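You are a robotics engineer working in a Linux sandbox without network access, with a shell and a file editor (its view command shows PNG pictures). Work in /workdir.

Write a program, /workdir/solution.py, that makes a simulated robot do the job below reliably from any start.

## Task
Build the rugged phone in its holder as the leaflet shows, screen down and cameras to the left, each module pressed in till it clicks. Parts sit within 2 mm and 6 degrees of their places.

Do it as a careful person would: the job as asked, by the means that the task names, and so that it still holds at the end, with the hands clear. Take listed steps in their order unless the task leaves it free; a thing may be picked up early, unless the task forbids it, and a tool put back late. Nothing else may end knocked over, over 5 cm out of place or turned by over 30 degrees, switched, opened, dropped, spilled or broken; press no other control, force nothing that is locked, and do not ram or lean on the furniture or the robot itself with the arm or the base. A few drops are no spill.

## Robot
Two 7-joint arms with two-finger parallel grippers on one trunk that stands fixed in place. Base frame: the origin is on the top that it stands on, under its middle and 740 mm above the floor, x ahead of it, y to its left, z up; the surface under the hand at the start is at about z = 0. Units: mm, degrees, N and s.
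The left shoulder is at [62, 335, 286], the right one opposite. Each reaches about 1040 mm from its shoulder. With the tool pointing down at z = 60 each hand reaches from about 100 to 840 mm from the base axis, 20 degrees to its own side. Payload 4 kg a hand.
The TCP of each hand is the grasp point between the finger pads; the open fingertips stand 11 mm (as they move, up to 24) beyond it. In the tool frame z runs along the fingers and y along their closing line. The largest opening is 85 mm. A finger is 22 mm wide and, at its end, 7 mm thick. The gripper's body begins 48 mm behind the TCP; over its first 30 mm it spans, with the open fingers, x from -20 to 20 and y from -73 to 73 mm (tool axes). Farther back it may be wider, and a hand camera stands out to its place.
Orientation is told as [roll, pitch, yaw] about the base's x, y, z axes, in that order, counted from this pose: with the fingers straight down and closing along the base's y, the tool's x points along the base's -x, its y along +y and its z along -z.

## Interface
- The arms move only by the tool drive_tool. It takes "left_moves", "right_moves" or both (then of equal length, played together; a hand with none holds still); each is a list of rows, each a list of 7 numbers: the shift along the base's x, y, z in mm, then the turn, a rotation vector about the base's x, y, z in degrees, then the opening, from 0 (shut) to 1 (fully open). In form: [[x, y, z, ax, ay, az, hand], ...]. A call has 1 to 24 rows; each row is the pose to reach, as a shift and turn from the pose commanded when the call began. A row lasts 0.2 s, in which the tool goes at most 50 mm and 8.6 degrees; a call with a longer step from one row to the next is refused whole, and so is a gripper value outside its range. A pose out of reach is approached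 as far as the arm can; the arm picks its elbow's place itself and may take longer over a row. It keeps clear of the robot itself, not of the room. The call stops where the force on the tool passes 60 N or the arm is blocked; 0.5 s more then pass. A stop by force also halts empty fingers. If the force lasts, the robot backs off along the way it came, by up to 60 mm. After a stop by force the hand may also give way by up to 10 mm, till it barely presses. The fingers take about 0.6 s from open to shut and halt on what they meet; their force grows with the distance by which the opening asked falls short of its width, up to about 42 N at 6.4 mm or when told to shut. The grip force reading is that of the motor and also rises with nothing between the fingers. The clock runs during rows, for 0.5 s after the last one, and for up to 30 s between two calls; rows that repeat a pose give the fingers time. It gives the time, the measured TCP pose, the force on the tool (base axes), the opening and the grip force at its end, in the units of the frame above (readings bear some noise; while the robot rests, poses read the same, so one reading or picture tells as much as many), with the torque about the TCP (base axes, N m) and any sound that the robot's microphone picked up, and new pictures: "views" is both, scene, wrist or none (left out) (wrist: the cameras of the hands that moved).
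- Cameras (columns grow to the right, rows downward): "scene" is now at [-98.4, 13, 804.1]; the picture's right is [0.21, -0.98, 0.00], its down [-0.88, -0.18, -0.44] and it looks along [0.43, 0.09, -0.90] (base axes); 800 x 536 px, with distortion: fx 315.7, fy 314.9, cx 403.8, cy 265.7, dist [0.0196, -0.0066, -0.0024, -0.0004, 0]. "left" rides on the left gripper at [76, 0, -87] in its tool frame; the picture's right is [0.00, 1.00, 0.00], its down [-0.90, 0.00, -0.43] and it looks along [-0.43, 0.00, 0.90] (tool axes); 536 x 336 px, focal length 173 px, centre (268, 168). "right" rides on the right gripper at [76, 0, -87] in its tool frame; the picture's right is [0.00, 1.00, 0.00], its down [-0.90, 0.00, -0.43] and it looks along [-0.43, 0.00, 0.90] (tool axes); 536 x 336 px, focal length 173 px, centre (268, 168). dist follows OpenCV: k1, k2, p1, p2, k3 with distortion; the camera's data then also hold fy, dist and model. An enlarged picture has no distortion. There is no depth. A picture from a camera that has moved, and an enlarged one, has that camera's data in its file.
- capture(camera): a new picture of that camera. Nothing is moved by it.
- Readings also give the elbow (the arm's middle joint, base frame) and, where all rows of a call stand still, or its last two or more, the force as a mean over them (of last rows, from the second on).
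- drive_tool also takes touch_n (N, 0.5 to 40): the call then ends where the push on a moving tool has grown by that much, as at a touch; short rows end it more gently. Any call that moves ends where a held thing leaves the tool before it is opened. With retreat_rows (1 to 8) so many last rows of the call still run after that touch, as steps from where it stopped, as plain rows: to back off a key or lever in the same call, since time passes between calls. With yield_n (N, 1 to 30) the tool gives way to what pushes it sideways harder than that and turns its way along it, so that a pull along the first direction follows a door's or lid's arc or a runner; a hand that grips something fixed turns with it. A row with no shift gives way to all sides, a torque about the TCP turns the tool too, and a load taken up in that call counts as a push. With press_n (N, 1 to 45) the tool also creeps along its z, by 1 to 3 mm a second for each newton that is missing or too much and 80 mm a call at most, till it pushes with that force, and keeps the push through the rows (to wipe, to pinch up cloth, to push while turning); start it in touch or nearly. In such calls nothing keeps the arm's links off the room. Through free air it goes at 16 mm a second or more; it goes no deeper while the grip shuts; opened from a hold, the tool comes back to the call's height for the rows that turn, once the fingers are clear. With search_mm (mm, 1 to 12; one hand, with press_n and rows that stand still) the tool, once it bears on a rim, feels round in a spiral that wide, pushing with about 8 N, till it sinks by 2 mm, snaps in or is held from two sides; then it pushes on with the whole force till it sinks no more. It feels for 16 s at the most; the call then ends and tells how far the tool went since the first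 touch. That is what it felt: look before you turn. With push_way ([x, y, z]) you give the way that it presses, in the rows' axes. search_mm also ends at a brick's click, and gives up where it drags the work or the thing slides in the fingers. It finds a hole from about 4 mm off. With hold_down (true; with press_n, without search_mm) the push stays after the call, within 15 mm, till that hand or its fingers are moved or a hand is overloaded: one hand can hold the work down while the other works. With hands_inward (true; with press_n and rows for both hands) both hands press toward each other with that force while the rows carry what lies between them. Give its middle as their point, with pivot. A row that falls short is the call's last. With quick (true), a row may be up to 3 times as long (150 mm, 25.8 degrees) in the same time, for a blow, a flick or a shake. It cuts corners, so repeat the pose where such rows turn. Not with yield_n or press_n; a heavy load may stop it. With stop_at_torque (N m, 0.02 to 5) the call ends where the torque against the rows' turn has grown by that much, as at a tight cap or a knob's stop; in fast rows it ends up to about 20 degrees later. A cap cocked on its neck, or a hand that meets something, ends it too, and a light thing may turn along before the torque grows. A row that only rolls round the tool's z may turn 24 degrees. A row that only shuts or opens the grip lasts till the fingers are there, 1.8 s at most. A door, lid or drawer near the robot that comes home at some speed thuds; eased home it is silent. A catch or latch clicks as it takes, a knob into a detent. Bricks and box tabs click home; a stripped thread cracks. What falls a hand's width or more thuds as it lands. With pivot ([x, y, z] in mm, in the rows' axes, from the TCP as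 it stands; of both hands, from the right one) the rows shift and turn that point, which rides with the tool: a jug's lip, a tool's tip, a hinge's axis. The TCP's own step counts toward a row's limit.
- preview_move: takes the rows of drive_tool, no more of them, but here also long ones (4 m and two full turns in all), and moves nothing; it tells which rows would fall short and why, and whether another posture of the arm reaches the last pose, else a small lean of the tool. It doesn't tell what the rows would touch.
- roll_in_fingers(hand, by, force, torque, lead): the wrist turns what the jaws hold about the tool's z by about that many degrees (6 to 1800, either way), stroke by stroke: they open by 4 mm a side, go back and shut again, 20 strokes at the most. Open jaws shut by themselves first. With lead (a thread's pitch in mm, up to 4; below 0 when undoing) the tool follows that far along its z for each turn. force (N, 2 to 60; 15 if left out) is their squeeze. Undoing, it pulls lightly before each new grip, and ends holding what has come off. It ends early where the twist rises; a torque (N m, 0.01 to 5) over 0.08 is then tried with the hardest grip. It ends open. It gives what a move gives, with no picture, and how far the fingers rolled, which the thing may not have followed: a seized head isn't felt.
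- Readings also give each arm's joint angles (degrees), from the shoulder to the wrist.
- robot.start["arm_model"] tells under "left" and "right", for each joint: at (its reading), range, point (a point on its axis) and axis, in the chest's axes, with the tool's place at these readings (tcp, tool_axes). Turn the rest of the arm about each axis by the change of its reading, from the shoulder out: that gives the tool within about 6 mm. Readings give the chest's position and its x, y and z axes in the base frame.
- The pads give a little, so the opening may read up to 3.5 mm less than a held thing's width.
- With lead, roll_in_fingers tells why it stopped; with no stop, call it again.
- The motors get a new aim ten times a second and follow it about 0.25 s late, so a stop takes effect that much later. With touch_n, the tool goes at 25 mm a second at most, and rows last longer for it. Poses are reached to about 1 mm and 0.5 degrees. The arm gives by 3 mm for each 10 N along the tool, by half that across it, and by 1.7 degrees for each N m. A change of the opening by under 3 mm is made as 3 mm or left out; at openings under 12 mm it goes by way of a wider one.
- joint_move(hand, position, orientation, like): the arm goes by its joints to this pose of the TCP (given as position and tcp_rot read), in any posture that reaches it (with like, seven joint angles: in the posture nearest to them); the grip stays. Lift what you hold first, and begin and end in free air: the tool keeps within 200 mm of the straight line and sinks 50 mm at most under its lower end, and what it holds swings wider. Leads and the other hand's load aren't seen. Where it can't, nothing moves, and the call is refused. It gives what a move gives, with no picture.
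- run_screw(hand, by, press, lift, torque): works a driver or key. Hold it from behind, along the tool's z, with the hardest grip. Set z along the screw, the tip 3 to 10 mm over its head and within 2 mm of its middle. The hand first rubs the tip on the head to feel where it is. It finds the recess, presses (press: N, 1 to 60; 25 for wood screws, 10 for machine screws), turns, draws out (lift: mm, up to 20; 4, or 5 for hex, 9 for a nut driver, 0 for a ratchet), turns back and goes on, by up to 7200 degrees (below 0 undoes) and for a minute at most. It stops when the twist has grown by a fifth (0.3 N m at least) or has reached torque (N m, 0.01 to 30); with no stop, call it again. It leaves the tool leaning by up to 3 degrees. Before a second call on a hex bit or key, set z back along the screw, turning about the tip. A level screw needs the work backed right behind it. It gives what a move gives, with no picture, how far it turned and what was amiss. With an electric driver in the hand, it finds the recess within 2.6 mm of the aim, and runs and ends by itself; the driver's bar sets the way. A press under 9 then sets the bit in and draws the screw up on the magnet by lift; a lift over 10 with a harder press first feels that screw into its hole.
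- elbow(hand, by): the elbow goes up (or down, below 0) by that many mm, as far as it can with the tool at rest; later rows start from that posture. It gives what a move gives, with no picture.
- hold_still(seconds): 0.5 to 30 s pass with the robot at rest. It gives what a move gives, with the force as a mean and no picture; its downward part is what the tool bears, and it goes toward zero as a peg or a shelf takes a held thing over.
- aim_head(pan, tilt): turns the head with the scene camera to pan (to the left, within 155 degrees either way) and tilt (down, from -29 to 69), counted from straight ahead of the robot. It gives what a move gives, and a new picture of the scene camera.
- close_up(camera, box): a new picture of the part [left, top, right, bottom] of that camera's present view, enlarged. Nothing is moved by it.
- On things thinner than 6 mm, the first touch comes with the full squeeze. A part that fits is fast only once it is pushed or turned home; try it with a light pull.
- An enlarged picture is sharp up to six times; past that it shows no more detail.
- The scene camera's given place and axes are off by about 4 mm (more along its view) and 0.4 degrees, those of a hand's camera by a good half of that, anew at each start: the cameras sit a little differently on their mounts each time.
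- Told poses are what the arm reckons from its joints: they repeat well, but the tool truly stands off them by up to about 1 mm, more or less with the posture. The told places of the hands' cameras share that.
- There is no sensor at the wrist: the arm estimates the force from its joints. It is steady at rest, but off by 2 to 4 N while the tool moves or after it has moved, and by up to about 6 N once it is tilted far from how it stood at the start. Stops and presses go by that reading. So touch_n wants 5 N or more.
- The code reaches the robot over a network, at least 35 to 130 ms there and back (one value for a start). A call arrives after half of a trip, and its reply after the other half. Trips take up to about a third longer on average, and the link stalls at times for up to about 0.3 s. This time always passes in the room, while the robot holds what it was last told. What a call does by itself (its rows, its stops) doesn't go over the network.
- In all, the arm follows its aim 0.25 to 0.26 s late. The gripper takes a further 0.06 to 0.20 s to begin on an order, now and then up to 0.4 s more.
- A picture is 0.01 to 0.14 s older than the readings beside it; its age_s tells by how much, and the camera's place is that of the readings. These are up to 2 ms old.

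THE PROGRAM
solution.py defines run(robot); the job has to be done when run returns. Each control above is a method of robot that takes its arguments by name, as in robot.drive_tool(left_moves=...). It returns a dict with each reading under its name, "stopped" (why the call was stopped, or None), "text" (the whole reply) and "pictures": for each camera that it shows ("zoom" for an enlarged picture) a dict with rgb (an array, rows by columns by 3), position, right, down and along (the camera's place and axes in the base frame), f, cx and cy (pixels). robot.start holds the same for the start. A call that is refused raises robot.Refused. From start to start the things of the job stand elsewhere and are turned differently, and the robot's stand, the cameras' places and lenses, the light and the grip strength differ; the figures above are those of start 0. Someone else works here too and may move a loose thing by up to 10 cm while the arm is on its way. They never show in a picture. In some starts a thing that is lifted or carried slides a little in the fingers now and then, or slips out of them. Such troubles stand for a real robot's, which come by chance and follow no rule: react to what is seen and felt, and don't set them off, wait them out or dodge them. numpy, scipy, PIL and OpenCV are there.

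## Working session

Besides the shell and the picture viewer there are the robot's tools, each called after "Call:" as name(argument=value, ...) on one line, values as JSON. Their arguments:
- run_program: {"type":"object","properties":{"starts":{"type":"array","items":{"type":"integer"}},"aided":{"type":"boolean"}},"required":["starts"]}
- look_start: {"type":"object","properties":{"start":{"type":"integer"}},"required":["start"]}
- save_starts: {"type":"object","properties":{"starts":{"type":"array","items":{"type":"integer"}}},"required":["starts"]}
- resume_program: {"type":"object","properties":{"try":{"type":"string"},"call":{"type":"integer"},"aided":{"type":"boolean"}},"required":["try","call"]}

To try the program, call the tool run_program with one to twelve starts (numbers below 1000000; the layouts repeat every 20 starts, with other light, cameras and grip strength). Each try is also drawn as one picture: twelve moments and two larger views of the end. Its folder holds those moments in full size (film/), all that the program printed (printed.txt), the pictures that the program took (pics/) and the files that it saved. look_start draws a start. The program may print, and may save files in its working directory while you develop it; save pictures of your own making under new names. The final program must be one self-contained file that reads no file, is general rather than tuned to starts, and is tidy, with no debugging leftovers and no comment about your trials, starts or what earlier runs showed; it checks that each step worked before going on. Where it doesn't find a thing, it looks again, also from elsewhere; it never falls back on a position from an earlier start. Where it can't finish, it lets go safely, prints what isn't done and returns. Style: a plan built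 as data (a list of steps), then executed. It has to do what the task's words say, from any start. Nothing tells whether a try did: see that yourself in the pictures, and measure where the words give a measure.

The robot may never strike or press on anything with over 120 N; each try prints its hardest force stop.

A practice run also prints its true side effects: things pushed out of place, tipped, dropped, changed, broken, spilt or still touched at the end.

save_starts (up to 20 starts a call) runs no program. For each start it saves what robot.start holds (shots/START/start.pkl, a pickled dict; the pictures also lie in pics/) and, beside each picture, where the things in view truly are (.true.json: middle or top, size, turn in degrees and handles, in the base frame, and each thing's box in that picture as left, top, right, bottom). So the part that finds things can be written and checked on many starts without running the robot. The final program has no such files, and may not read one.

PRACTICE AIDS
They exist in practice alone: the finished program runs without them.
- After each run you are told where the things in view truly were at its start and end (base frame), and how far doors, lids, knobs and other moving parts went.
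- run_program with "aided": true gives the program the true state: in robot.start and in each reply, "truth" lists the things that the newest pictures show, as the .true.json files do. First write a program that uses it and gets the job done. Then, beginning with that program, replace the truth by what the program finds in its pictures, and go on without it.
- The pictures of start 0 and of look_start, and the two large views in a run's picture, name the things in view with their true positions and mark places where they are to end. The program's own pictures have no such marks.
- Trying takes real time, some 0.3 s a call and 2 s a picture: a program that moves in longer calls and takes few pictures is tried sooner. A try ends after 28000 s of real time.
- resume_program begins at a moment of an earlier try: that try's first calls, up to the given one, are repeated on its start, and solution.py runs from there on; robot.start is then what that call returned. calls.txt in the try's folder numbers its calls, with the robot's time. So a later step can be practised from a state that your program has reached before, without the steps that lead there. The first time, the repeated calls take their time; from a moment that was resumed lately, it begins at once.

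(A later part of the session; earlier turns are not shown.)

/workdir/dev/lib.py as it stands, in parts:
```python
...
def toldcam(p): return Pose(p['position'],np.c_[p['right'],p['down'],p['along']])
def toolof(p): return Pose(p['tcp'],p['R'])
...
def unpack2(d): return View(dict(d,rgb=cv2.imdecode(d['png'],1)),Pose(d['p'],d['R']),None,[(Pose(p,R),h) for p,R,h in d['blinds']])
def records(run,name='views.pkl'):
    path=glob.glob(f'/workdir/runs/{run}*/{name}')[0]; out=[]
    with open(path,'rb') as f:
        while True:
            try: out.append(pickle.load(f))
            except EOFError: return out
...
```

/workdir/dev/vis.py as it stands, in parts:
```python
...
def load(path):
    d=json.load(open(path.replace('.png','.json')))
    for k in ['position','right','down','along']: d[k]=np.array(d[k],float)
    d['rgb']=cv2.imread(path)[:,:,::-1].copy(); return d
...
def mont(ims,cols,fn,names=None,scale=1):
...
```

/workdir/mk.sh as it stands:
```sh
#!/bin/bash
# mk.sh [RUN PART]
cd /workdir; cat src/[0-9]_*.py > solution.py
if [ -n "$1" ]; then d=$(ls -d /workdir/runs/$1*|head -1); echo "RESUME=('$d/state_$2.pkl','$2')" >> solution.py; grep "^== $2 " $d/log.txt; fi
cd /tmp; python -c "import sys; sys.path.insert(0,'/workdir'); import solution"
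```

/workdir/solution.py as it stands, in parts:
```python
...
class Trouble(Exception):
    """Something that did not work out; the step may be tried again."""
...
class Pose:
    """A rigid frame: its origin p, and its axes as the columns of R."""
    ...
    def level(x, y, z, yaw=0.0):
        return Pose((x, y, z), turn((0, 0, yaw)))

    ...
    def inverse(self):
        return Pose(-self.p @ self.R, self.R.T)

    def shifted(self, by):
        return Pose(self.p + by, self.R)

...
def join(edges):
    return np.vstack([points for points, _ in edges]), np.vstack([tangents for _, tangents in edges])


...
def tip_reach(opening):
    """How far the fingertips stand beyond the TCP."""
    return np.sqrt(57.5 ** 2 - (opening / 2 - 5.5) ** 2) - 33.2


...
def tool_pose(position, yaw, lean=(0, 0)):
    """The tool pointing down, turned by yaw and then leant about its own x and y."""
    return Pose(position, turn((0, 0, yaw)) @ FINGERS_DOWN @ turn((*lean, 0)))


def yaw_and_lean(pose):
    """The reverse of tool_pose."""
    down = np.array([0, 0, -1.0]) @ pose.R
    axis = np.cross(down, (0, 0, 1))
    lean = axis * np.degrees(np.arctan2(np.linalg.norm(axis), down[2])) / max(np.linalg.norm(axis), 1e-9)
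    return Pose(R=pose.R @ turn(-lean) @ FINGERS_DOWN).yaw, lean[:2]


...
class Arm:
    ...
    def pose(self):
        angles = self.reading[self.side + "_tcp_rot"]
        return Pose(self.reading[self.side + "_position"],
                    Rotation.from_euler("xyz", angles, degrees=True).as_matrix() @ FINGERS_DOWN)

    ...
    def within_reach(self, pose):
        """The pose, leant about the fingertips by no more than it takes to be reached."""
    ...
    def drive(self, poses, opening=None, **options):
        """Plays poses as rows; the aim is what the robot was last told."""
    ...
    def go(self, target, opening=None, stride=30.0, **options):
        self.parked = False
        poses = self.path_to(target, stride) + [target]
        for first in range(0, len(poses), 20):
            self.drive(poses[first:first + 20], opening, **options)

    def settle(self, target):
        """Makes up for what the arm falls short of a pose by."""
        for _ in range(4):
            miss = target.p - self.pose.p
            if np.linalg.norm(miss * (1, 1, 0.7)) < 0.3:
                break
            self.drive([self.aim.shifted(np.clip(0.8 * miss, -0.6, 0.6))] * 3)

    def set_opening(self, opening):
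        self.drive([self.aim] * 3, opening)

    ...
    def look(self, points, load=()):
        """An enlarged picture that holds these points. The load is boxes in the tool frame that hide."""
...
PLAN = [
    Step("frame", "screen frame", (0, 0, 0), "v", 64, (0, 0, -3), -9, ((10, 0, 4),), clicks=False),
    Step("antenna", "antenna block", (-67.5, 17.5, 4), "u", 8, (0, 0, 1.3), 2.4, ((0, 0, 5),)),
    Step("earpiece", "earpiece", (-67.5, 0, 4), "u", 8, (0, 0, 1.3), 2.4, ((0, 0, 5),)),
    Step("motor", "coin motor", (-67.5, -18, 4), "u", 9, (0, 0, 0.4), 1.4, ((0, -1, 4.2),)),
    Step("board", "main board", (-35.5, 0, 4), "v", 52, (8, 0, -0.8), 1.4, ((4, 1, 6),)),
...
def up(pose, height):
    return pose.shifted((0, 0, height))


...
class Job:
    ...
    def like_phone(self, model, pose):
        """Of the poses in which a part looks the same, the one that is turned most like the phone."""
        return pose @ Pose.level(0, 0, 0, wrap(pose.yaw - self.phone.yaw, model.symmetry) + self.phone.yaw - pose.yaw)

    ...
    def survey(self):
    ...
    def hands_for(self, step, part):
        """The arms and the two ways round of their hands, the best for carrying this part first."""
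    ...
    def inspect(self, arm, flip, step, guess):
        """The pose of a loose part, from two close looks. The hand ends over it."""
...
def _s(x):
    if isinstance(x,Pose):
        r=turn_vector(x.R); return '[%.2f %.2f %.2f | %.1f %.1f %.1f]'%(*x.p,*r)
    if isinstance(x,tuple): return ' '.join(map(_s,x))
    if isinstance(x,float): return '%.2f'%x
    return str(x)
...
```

View /workdir/pics/a.png

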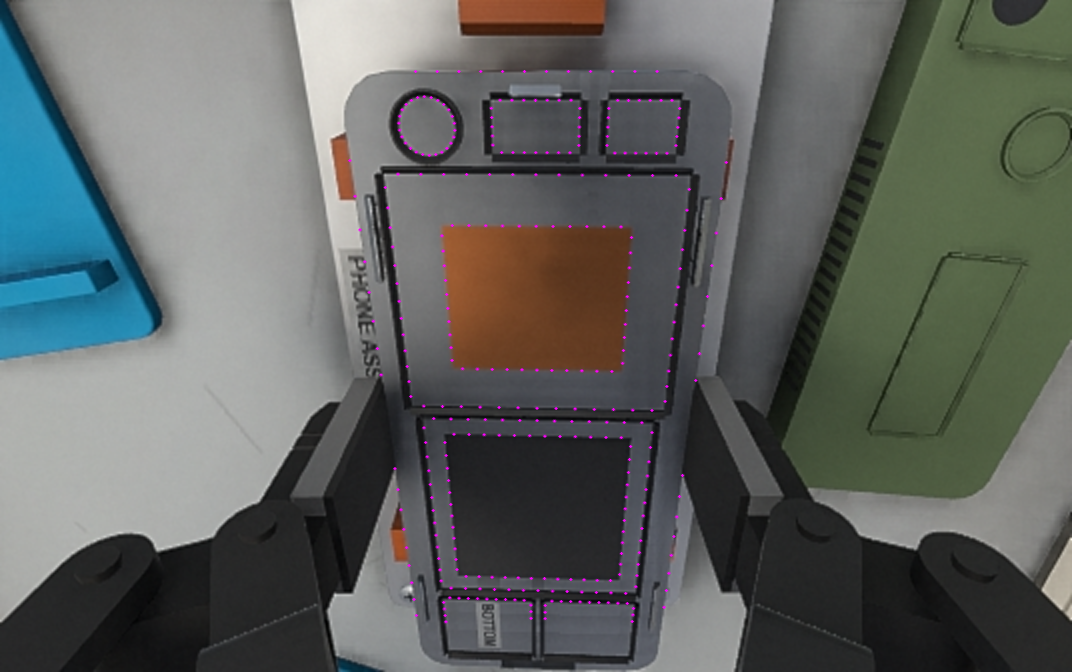

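```bash
cd /workdir; ./mk.sh 011_start15 board; cat >> solution.py <<'E'
def trial(job,arm,flip,step,part,t,mode,press=0):
    st=replace(step,tips=(*step.tips[:2],t)); w=step.width
    grasp=arm.within_reach(part@st.grasp(flip))
    arm.go(up(grasp,11),w+8); f0=arm.push
    arm.go(grasp,stride=4)
    if not press: arm.settle(grasp)
    z0=arm.pose.p[2]-grasp.p[2]; f1=arm.push-f0
    if mode=='fast': arm.set_opening(w-4)
    if mode=='slow':
        arm.set_opening(w+1.8); arm.set_opening(w-1.5); arm.set_opening(w-4.5)
    if mode=='soft':
        arm.set_opening(w+1.8); arm.set_opening(w-1.5)
    a=(arm.opening,arm.reading[arm.side+'_finger_force'],arm.pose.p[2]-grasp.p[2],arm.push-f0)
    ok=True
    try: arm.go(up(grasp,6+press),stride=3)
    except Trouble: ok=False
    b=(arm.opening,arm.reading[arm.side+'_finger_force'])
    print(step.part,'z%.1f'%part.p[2],'t',t,mode,'dz %.1f F%.1f'%(z0,f1),'| w%.1f g%.0f dz%.1f F%.1f'%a,'| lifted w%.1f g%.0f'%b,ok)
    return grasp
def exp(self,step):
    if step.part!='board': return
    for name,spot,ts in(('board',(250,-30),(-1.6,-0.8,-0.8,-0.2)),('charge',(250,215),(-1.6,-0.8,-0.8,-0.2))):
        step=[s for s in PLAN if s.part==name][0]
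        if name=='charge': step=replace(step,tips=(0,0,0))
        last=self.like_phone(step.model,self.places.pop(name)); arm,flip=self.hands_for(step,last)[0]
        for t,mode in zip(ts,('fast','slow','soft','slow')):
            last=self.inspect(arm,flip,step,last)
            g=trial(self,arm,flip,step,last,t,mode)
            arm.go(up(g,0.5),stride=3); arm.set_opening(step.width+8); arm.go(up(g,15))
        last=self.inspect(arm,flip,step,last)
        g=trial(self,arm,flip,step,last,-1.8,'slow')
        arm.go(up(g,25)); g2=Pose((*spot,g.p[2]),g.R); arm.go(up(g2,25)); arm.go(up(g2,-13+2.3),stride=5); arm.set_opening(step.width+8); arm.go(up(g2,15))
        last=Pose.level(*spot,0,last.yaw)@Pose((-step.tips[0],-step.tips[1],0))
        for t,mode,press in((0.3,'slow',0),(-1.0,'slow',1),(-2.5,'slow',2.5),(-2.5,'fast',2.5)):
            last=self.inspect(arm,flip,step,last)
            g=trial(self,arm,flip,step,last,t,mode,press)
            arm.go(up(g,press+1),stride=3); arm.set_opening(step.width+8); arm.go(up(g,20))
    raise Trouble('end')
_fit_part=exp
E
```

```text
== board call 154 real 211
```

```bash
cd /workdir; sed -i "s/('board',(250,-30)/('board',(205,-60)/; s/('charge',(250,215)/('charge',(280,212)/" solution.py
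```

```text
(no output)
```

Call:
resume_program(try="011_start15", call=154)

```text
start 15: the program ran to its end; ended at 318 s after 93 calls; force stops 0; side effects: none; picture: runs/012_start15/film.png
truly, at the start (base frame, mm): screen frame middle [256.0, 85.0, 16.0], turned -94.0 degrees; vibration coin motor middle [360.0, 270.0, 15.0], turned -99.0 degrees; earpiece middle [425.0, 318.0, 16.0], turned -101.0 degrees; antenna block middle [483.0, 261.0, 16.0], turned -101.0 degrees; main board middle [400.0, -192.0, 16.0], turned -117.0 degrees; charge board middle [487.0, 313.0, 16.0], turned -90.0 degrees; loudspeaker middle [352.0, 167.0, 16.0], turned -93.0 degrees; copper shield middle [480.0, 209.0, 15.0], turned -96.0 degrees; card module middle [356.0, 218.0, 15.0], turned -89.0 degrees; large camera middle [422.0, 266.0, 17.0], turned -95.0 degrees; medium camera middle [364.0, 322.0, 16.0], turned -102.0 degrees; phone cell middle [326.0, -153.0, 17.0], turned -118.0 degrees; charging coil middle [287.0, -219.0, 14.0], turned -115.0 degrees; red power link middle [417.0, 208.0, 17.0], turned -95.0 degrees; orange bridge ribbon middle [345.0, -281.0, 17.0], turned -119.0 degrees; green back cover middle [473.0, 10.0, 7.0], turned -103.0 degrees
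truly, at the end (base frame, mm): screen frame middle [373.0, 30.0, 23.0], turned -90.0 degrees; vibration coin motor middle [355.0, 97.0, 26.0], turned -99.0 degrees; earpiece middle [373.0, 97.0, 27.0], turned -90.0 degrees; antenna block middle [390.0, 97.0, 27.0], turned -89.0 degrees; main board middle [394.0, -187.0, 16.0], turned -116.0 degrees; charge board middle [487.0, 313.0, 16.0], turned -90.0 degrees; loudspeaker middle [352.0, 167.0, 16.0], turned -93.0 degrees; copper shield middle [480.0, 209.0, 15.0], turned -96.0 degrees; card module middle [356.0, 218.0, 15.0], turned -89.0 degrees; large camera middle [422.0, 266.0, 17.0], turned -95.0 degrees; medium camera middle [364.0, 322.0, 16.0], turned -102.0 degrees; phone cell middle [325.0, -153.0, 17.0], turned -118.0 degrees; charging coil middle [287.0, -219.0, 14.0], turned -115.0 degrees; red power link middle [417.0, 208.0, 17.0], turned -95.0 degrees; orange bridge ribbon middle [345.0, -280.0, 17.0], turned -119.0 degrees; green back cover middle [473.0, 10.0, 7.0], turned -103.0 degrees
board z13.0 t -1.6 fast dz 0.1 F0.4 | w51.9 g19 dz0.2 F0.8 | lifted w51.9 g19 True
board z13.0 t -0.8 slow dz -0.3 F-0.2 | w51.9 g18 dz-0.2 F0.2 | lifted w51.9 g18 True
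board z13.0 t -0.8 soft dz -0.1 F1.3 | w50.7 g2 dz1.4 F4.7 | lifted w50.3 g0 True
board z13.0 t -0.2 slow dz -0.1 F-0.6 | w47.6 g1 dz0.4 F1.4 | lifted w47.2 g0 True
board z13.0 t -1.8 slow dz -0.0 F-0.6 | w48.4 g5 dz3.6 F8.0 | lifted w46.4 g0 True
Stopped at the main board: it is not where it was seen. Not fitted: main board, loudspeaker, charge board, card module, copper shield, small camera, medium camera, large camera, cell, bridge ribbon, power link, charging coil, back cover, finger grip, fingerprint reader, camera window
```

```bash
cd /workdir/dev; grep -v "^==" ../runs/012_start15/log.txt | cut -c1-120; python - <<'E'
from lib import *
R=records('012_start15')
ims=[unpack2(r['views'][-1]).rgb for r in R if r['tag']=='second'][1:]+[unpack2(R[-1]['views'][-1]).rgb]
mont(ims[-4:],2,'../pics/a.png',scale=1.3)
E
```

```text
218 board first r (400.2 -191.9 12.75 y-116.6 t0.3) s=0.92 0.72  
219 board second r (400.2 -191.9 12.87 y-116.6 t0.3) s=0.85   
236 board first r (400.6 -190.8 12.76 y-116.6 t0.2) s=0.88 0.74  
237 board second r (400.6 -190.9 12.95 y-116.6 t0.4) s=0.85   
251 board first r (400.8 -191.2 12.71 y-116.5 t0.3) s=0.92 0.74  
253 board second r (400.9 -191.2 12.57 y-116.5 t0.1) s=0.88   
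266 board first r (396.6 -188.9 13.04 y-116.3 t0.4) s=0.91 0.74  
267 board second r (396.5 -188.9 13.31 y-116.2 t0.8) s=0.79   
287 board first r (393.5 -187.8 12.76 y-116.2 t0.2) s=0.90 0.75  
288 board second r (393.5 -187.8 12.58 y-116.2 t0.1) s=0.85   
312 board first r (209.9 -38.2 0.00 y-119.6 t0.0) s=0.00 0.12  
```

View /workdir/pics/a.png

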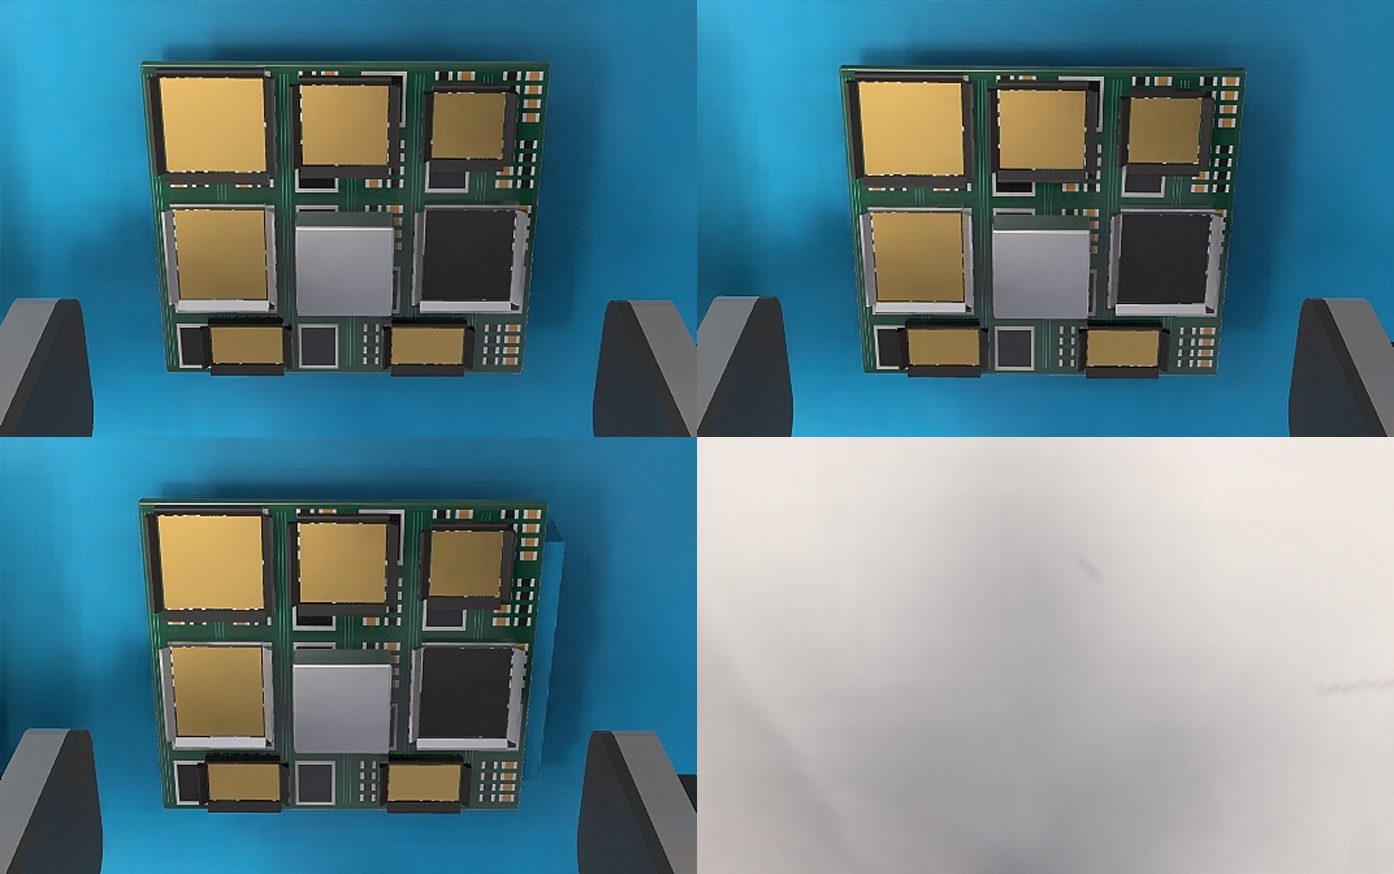

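```bash
cd /workdir; python - <<'E'
s=open('solution.py').read()
i=s.index('def exp(self')
s=s[:i]+'''def exp(self,step):
    if step.part!='board': return
    for name,spot in(('board',(205,-60)),('charge',(280,212))):
        step=[s for s in PLAN if s.part==name][0]
        if name=='charge': step=replace(step,tips=(0,0,0))
        last=self.like_phone(step.model,self.places.pop(name)); arm,flip=self.hands_for(step,last)[0]
        last=self.inspect(arm,flip,step,last)
        g=trial(self,arm,flip,step,last,-1.8,'fast')
        arm.go(up(g,25)); g2=Pose((*spot,g.p[2]),g.R); arm.go(up(g2,25))
        if name=='board':
            pass
        arm.go(up(g2,-13+2.3),stride=5); arm.set_opening(step.width+8); arm.go(up(g2,15))
        last=Pose.level(*spot,0,last.yaw)@Pose((-step.tips[0],-step.tips[1],0))
        for t,mode,press in((0.3,'slow',0),(-1.5,'slow',1.5),(-5,'soft',5),(-5,'slow',5),(-5,'fast',5)):
            last=self.inspect(arm,flip,step,last)
            g=trial(self,arm,flip,step,last,t,mode,press)
            arm.go(up(g,press+1),stride=3); arm.set_opening(step.width+8); arm.go(up(g,20))
    yaw=yaw_and_lean(arm.pose)[0]
    for w in (0,10,25,52,70):
        arm.go(tool_pose((280,280,45),yaw),w); arm.set_opening(w); tr=tip_reach(arm.opening); arm.go(tool_pose((280,280,tr+3),yaw)); f0=arm.push; o=[]
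        for d in (2,5): arm.drive([tool_pose((280,280,tr-d),yaw)]*3); o.append('%.2f F%.1f w%.1f'%(arm.pose.p[2]-tr,arm.push-f0,arm.opening))
        print('table',w,o)
    raise Trouble('end')
_fit_part=exp
'''
open('solution.py','w').write(s)
E
```

```text
(no output)
```

Call:
resume_program(try="011_start15", call=154)

```text
start 15: the program ran to its end; ended at 382 s after 142 calls; force stops 1, the hardest at 89 N; side effects: none; picture: runs/013_start15/film.png
truly, at the start (base frame, mm): screen frame middle [256.0, 85.0, 16.0], turned -94.0 degrees; vibration coin motor middle [360.0, 270.0, 15.0], turned -99.0 degrees; earpiece middle [425.0, 318.0, 16.0], turned -101.0 degrees; antenna block middle [483.0, 261.0, 16.0], turned -101.0 degrees; main board middle [400.0, -192.0, 16.0], turned -117.0 degrees; charge board middle [487.0, 313.0, 16.0], turned -90.0 degrees; loudspeaker middle [352.0, 167.0, 16.0], turned -93.0 degrees; copper shield middle [480.0, 209.0, 15.0], turned -96.0 degrees; card module middle [356.0, 218.0, 15.0], turned -89.0 degrees; large camera middle [422.0, 266.0, 17.0], turned -95.0 degrees; medium camera middle [364.0, 322.0, 16.0], turned -102.0 degrees; phone cell middle [326.0, -153.0, 17.0], turned -118.0 degrees; charging coil middle [287.0, -219.0, 14.0], turned -115.0 degrees; red power link middle [417.0, 208.0, 17.0], turned -95.0 degrees; orange bridge ribbon middle [345.0, -281.0, 17.0], turned -119.0 degrees; green back cover middle [473.0, 10.0, 7.0], turned -103.0 degrees
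truly, at the end (base frame, mm): screen frame middle [373.0, 30.0, 23.0], turned -90.0 degrees; earpiece middle [373.0, 97.0, 27.0], turned -90.0 degrees; antenna block middle [390.0, 97.0, 27.0], turned -89.0 degrees; main board middle [208.0, -54.0, 3.0], turned -116.0 degrees; charge board middle [279.0, 220.0, 3.0], turned -90.0 degrees; loudspeaker middle [352.0, 167.0, 16.0], turned -93.0 degrees; copper shield middle [480.0, 209.0, 15.0], turned -96.0 degrees; card module middle [356.0, 218.0, 15.0], turned -89.0 degrees; large camera middle [422.0, 266.0, 17.0], turned -95.0 degrees; medium camera middle [364.0, 322.0, 16.0], turned -102.0 degrees; small camera middle [476.0, 158.0, 16.0], turned -94.0 degrees; phone cell middle [326.0, -153.0, 17.0], turned -118.0 degrees; charging coil middle [287.0, -219.0, 14.0], turned -115.0 degrees; red power link middle [417.0, 208.0, 17.0], turned -95.0 degrees; orange bridge ribbon middle [345.0, -281.0, 17.0], turned -119.0 degrees; green back cover middle [473.0, 10.0, 7.0], turned -103.0 degrees
board z13.0 t -1.8 fast dz -0.2 F0.4 | w51.9 g18 dz-0.2 F0.7 | lifted w51.9 g19 True
board z0.0 t 0.3 slow dz 0.3 F1.2 | w46.0 g2 dz2.7 F8.9 | lifted w48.4 g0 True
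board z0.0 t -1.5 slow dz -0.2 F0.0 | w47.6 g7 dz4.1 F10.7 | lifted w48.0 g0 False
board z0.0 t -5 soft dz 3.3 F8.5 | w49.5 g5 dz5.5 F14.0 | lifted w51.9 g0 True
board z0.0 t -5 slow dz 3.2 F10.2 | w58.5 g3 dz3.9 F10.5 | lifted w48.0 g0 False
board z0.0 t -5 fast dz 3.1 F10.5 | w48.8 g6 dz6.8 F18.2 | lifted w46.4 g0 False
charge z13.0 t -1.8 fast dz 0.3 F-0.5 | w20.7 g20 dz0.1 F-0.6 | lifted w20.7 g20 True
charge z0.0 t 0.3 slow dz -0.1 F0.8 | w20.3 g18 dz0.2 F1.5 | lifted w20.3 g18 True
Stopped at the main board: the left arm did not finish a move: stopped in row 1 (left hand): the force on the tool passed its limit at 89 N (the readings are from after the stop); the commanded pose is now the measured one. Not fitted: main board, loudspeaker, charge board, card module, copper shield, small camera, medium camera, large camera, cell, bridge ribbon, power link, charging coil, back cover, finger grip, fingerprint reader, camera window
```

```bash
cd /workdir; grep -v "^==" runs/013_start15/log.txt | cut -c1-170 | tail -9; tail -22 runs/013_start15/calls.txt | tr '\n' ';'; ls runs/013_start15/film
```

```text
311 board second r (207.9 -53.9 -0.16 y-116.4 t0.2) s=0.87   
STOPPED drive_tool stopped in row 5 (right hand): the held thing left the tool; the commanded pose is now the measured one | stopped in row 5 (right hand): the held thing
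332 charge first l (486.4 313.3 11.60 y-90.4 t0.2) s=0.91 0.68  
334 charge second l (486.6 313.3 12.45 y-90.2 t0.2) s=0.87   
354 charge first l (280.5 211.6 1.37 y-90.3 t0.1) s=0.96 0.66  
355 charge second l (280.3 211.6 0.53 y-90.2 t0.6) s=0.90   
370 charge first l (279.6 211.5 1.47 y-89.9 t0.2) s=1.00 0.67  
371 charge second l (278.9 211.6 -0.60 y-90.3 t0.4) s=0.74   
STOPPED drive_tool stopped in row 1 (left hand): the force on the tool passed its limit at 89 N (the readings are from after the stop); the commanded pose is now the meas
275 355.2 s close_up;276 356.2 s drive_tool;277 357.6 s drive_tool;278 358.9 s drive_tool;279 360.1 s drive_tool;280 361.4 s drive_tool;281 362.7 s drive_tool;282 363.9 s drive_tool;283 365.2 s drive_tool;284 366.1 s drive_tool;285 367.5 s drive_tool;286 368.5 s joint_move;287 369.9 s drive_tool;288 369.9 s close_up;289 371.2 s drive_tool;290 371.2 s close_up;291 372.2 s drive_tool;292 373.5 s drive_tool;293 374.9 s drive_tool;294 375.7 s drive_tool;295 377.2 s drive_tool;296 381.9 s joint_move;00_205s.png
01_217s.png
02_229s.png
03_242s.png
04_255s.png
05_270s.png
06_299s.png
07_316s.png
08_332s.png
09_350s.png
10_370s.png
11_382s.png
```

```bash
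cd /workdir; ./mk.sh 011_start15 board; cat >> solution.py <<'E'
def exp(self,step):
    if step.part!='board': return
    arm=self.arms[0]; print('mount',_s(arm.told_mount),'|',_s(arm.told_mount.inverse()@arm.mount))
    T=tool_pose((380,60,70),180); arm.go(up(T,15),10); arm.go(T,stride=3)
    for k in range(2):
        v=arm.look([(380,60,30)]); print('tool',v.tool.p-T.p,arm.pose.p-T.p); arm.drive([arm.aim]*3)
    for axis in (0,1):
        o=[]
        for d in (0.2,0.4,0.6,0.8,1.0,1.2,1.0,0.8,0.6,0.4,0.2,0):
            arm.drive([T.shifted(np.eye(3)[axis]*d)]*2); o.append('%.1f:%s'%(d,np.round(arm.pose.p-T.p,1).tolist()))
        print(axis,' '.join(o))
    rng=np.random.default_rng(0)
    for mode in ('down','down slow','spiral','zigzag'):
        o=[]
        for k in range(5):
            G=T.shifted((*rng.uniform(-30,30,2),0)); arm.go(up(G,16))
            if mode=='down': arm.go(G,stride=6)
            if mode=='down slow': arm.go(up(G,4)); arm.drive([up(G,z) for z in (3,2,1.2,0.6,0.2,0,0)])
            if mode=='spiral': arm.drive([up(G,8),up(G,4)]+[G.shifted((r*np.cos(j*1.57),r*np.sin(j*1.57),3*r)) for j,r in enumerate(np.linspace(1,0,13))]+[G])
            if mode=='zigzag': arm.drive([up(G,8),up(G,3)]+[up(G,z) for z in (0,2,0,1.2,0,0.6,0,0)])
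            a=arm.pose.p-G.p; arm.drive([G]*2); o.append('%s>%s'%(np.round(a,1).tolist(),np.round(arm.pose.p-G.p,1).tolist()))
        print(mode,' '.join(o).replace(', ',','))
    raise Trouble('end')
_fit_part=exp
E
```

```text
== board call 154 real 211
```

Call:
resume_program(try="011_start15", call=154)

```text
start 15: the program ran to its end; ended at 332 s after 97 calls; force stops 0; side effects: none; picture: runs/014_start15/film.png
truly, at the start (base frame, mm): screen frame middle [256.0, 85.0, 16.0], turned -94.0 degrees; vibration coin motor middle [360.0, 270.0, 15.0], turned -99.0 degrees; earpiece middle [425.0, 318.0, 16.0], turned -101.0 degrees; antenna block middle [483.0, 261.0, 16.0], turned -101.0 degrees; main board middle [400.0, -192.0, 16.0], turned -117.0 degrees; charge board middle [487.0, 313.0, 16.0], turned -90.0 degrees; loudspeaker middle [352.0, 167.0, 16.0], turned -93.0 degrees; copper shield middle [480.0, 209.0, 15.0], turned -96.0 degrees; card module middle [356.0, 218.0, 15.0], turned -89.0 degrees; large camera middle [422.0, 266.0, 17.0], turned -95.0 degrees; medium camera middle [364.0, 322.0, 16.0], turned -102.0 degrees; phone cell middle [326.0, -153.0, 17.0], turned -118.0 degrees; charging coil middle [287.0, -219.0, 14.0], turned -115.0 degrees; red power link middle [417.0, 208.0, 17.0], turned -95.0 degrees; orange bridge ribbon middle [345.0, -281.0, 17.0], turned -119.0 degrees; green back cover middle [473.0, 10.0, 7.0], turned -103.0 degrees
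truly, at the end (base frame, mm): screen frame middle [373.0, 30.0, 23.0], turned -90.0 degrees; vibration coin motor middle [355.0, 97.0, 26.0], turned -99.0 degrees; earpiece middle [373.0, 97.0, 27.0], turned -90.0 degrees; antenna block middle [390.0, 97.0, 27.0], turned -89.0 degrees; main board middle [400.0, -192.0, 16.0], turned -117.0 degrees; charge board middle [487.0, 313.0, 16.0], turned -90.0 degrees; loudspeaker middle [352.0, 167.0, 16.0], turned -93.0 degrees; copper shield middle [480.0, 209.0, 15.0], turned -96.0 degrees; card module middle [356.0, 218.0, 15.0], turned -89.0 degrees; large camera middle [422.0, 266.0, 17.0], turned -95.0 degrees; medium camera middle [364.0, 322.0, 16.0], turned -102.0 degrees; small camera middle [476.0, 158.0, 16.0], turned -94.0 degrees; phone cell middle [326.0, -153.0, 17.0], turned -118.0 degrees; charging coil middle [287.0, -219.0, 14.0], turned -115.0 degrees; red power link middle [417.0, 208.0, 17.0], turned -95.0 degrees; orange bridge ribbon middle [345.0, -281.0, 17.0], turned -119.0 degrees
mount [75.70 0.40 -87.30 | -20.0 -20.0 88.4] | [1.67 1.62 -2.85 | -0.1 0.1 0.1]
tool [0.36 0.38 0.64] [0.5 0.6 0.3]
tool [0.48 0.27 0.81] [0.6 0.5 0.5]
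0 0.2:[0.6, 0.5, 0.5] 0.4:[0.6, 0.5, 0.5] 0.6:[0.6, 0.5, 0.5] 0.8:[0.6, 0.5, 0.5] 1.0:[0.6, 0.5, 0.5] 1.2:[1.7, 0.4, 0.4] 1.0:[1.7, 0.3, 0.5] 0.8:[1.1, 0.4, 0.5] 0.6:[1.1, 0.5, 0.5] 0.4:[1.1, 0.5, 0.5] 0.2:[1.1, 0.5, 0.5] 0.0:[1.1, 0.5, 0.5]
1 0.2:[1.1, 0.5, 0.5] 0.4:[1.1, 0.5, 0.5] 0.6:[1.1, 0.5, 0.5] 0.8:[0.6, 0.5, 0.5] 1.0:[0.6, 0.7, 0.2] 1.2:[0.5, 1.7, 0.2] 1.0:[0.5, 1.5, 0.3] 0.8:[0.3, 0.4, 0.2] 0.6:[0.3, 0.4, 0.3] 0.4:[0.3, 0.4, 0.3] 0.2:[0.3, 0.4, 0.3] 0.0:[0.3, 0.5, 0.3]
down [0.4,0.1,-0.4]>[0.5,0.1,-0.1] [0.4,-0.3,-0.2]>[0.5,-0.4,0.2] [-0.2,0.4,0.1]>[0.0,0.3,0.5] [-0.1,0.1,0.8]>[-0.3,-0.1,-0.2] [-0.2,0.1,0.3]>[-0.2,0.1,0.5]
down slow [-0.2,0.0,0.7]>[-0.2,0.0,0.7] [0.3,-0.0,0.4]>[0.3,-0.0,0.5] [0.2,0.4,0.2]>[0.3,0.3,0.3] [0.0,-0.2,0.5]>[0.0,-0.3,0.5] [-0.2,0.1,0.6]>[-0.2,0.1,0.7]
spiral [-0.2,0.2,-0.3]>[-0.2,0.1,-0.2] [0.1,-0.4,-0.2]>[0.2,-0.4,-0.1] [0.3,-0.0,0.7]>[0.3,-0.0,0.7] [0.2,0.2,-0.1]>[0.2,0.1,0.0] [-0.1,0.1,0.1]>[-0.1,0.1,0.2]
zigzag [-0.0,0.3,0.0]>[0.1,0.3,0.1] [-0.2,0.0,-0.2]>[-0.2,-0.1,-0.1] [-0.1,0.1,0.2]>[-0.1,0.1,0.3] [-0.1,-0.2,0.6]>[-0.1,-0.2,0.6] [-0.1,0.1,0.0]>[-0.1,0.1,0.1]
Stopped at the main board: end. Not fitted: main board, loudspeaker, charge board, card module, copper shield, small camera, medium camera, large camera, cell, bridge ribbon, power link, charging coil, back cover, finger grip, fingerprint reader, camera window
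```

```bash
cd /workdir/dev; python - <<'E'
from lib import *
S=pickle.load(open('../runs/006_start15/survey.pkl','rb'))
for k,V in list(S.items())[:14]:
    print(k,V[0]['hand'][0],' '.join(str(np.round((toolof(p).inverse()@toldcam(p)).p-(76,0,-87),1)) for p in V[:5]))
for s in (15,0,1,2,3,4,5):
    st=pickle.load(open(f'../shots/{s}/start.pkl','rb')); o=[]
    for h in('left','right'):
        T=Pose(st[h+'_position'],Rotation.from_euler('xyz',st[h+'_tcp_rot'],degrees=True).as_matrix()@np.diag([-1,1,-1.]))
        o.append((T.inverse()@toldcam(st['pictures'][h])).p)
    print(s,*o)
E
sed -n 52,75p ../runs/006_start15/solution.py | cut -c1-180
```

```text
fingers_right r [ 0.1  0.7 -1. ] [ 0.1  0.7 -1.1] [ 0.1  0.7 -1. ]
fingers_left l [-0.7  0.6 -0.7] [-0.7  0.6 -0.7] [-0.7  0.6 -0.7]
motor l [-0.6  0.3 -0.6] [-0.6  0.2 -0.7] [-0.5  0.3 -0.6] [-0.9 -0.1 -0.6]
ear l [-0.6  0.5 -0.6] [-0.6  0.3 -0.6] [-0.6  0.2 -0.3] [-0.6  0.3 -0.7]
antenna l [-0.6  0.5 -0.6] [-0.7  0.6 -0.8] [-0.7  0.3 -0.5]
charge l [-0.8  0.5 -0.7] [-0.4  0.1 -0.5] [-0.4  0.6 -0.6]
speaker l [-0.6  0.1 -0.3] [-0.5  0.3 -0.5] [-0.5  0.4 -0.5] [-0.9  0.3 -0.6]
shield l [-0.9  0.6 -0.5] [-0.8  0.3 -0.5] [-0.5  0.3 -0.6]
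card l [-0.8  0.4 -0.6] [-0.6  0.2 -0.6] [-0.6  0.2 -0.8] [-0.6  0.3 -0.7]
large l [-0.6  0.4 -0.5] [-0.5  0.7 -0.4] [-0.7  0.5 -0.5] [-0.9  0.2 -0.7]
medium l [-0.6  0.2 -0.5] [-0.7  0.6 -0.7] [-0.7  0.5 -0.5] [-0.6  0.4 -0.6]
link l [-0.8  0.6 -0.8] [-0.8  0.6 -0.5] [-0.5  0.7 -0.2] [-0.3  0.7 -0.4]
reader l [-0.4  0.4 -0.7] [-0.4  0.6 -0.4] [-0.5  0.6 -0.7] [-0.3 -0.  -0.5]
small l [-0.6  0.4 -0.2] [-0.6  0.3 -0.8] [-0.6  0.4 -0.7]
15 [ 75.7   0.4 -87.3] [ 76.2    0.85 -87.9 ]
0 [ 75.4   0.4 -87.6] [ 76.15   1.   -87.97]
1 [ 75.3    0.05 -87.4 ] [ 76.2    0.97 -87.9 ]
2 [ 75.45   0.2  -87.73] [ 76.4   0.7 -87.6]
3 [ 75.3    0.29 -87.5 ] [ 76.3   1.  -88. ]
4 [ 75.3   0.6 -87.8] [ 76.2   0.6 -88.1]
5 [ 75.05   0.55 -87.33] [ 76.2   1.  -87.8]
U={'board': [400.1,-192.2,-116.8],'cell': [325.8,-153.3,-118.4], 'coil': [287.0,-218.8,-115.4], 'ribbon': [345.1,-280.6,-119.4], 'window': [270.9,-280.2,-113.4], 'grip': [391.0,-30
def run(robot):
    L=Arm(robot,'left'); R=Arm(robot,'right')
    out={}
    def rec(k,s): out.setdefault(k,[]).append(s)
    def views(a,name,P,size,yaws,z=42,g=1,offs=(0,)):
        for yaw in yaws:
            for off in offs:
                t=np.radians(yaw)
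                a.move([P[0]+off*np.cos(t),P[1]+off*np.sin(t),z],rpy=[0,0,yaw],g=g,hold=2)
                rec(name,shot(a,P,size))
    for a,p in ((R,[330,-420,100]),(L,[330,450,100])):
        a.move(p,rpy=[0,0,0])
        for g in (1,.5,.15):
            a.rel([0,0,0],g=g,hold=2); rec('fingers_'+a.name,shot(a,a.p+[0,0,-8],max(60,g*85+55)))
    for n,p in T.items():
        views(L,n,[p[0],p[1],18],50,(-65,0,65),z=48,g=.6)
    for n,p in T.items():
        if p[0]<430: views(L,n,[p[0],p[1],18],50,(0,),z=48,g=.6,offs=(50,))
    c=np.array([256,85]);u=np.array([np.cos(np.radians(-94)),np.sin(np.radians(-94))])
    for k in (-50,0,50):
        p=c+k*u
        views(L,'frame',[*p,17],105,(-80,0,80),z=42)
        views(L,'frame',[*p,17],115,(0,),z=42,offs=(50,))
```

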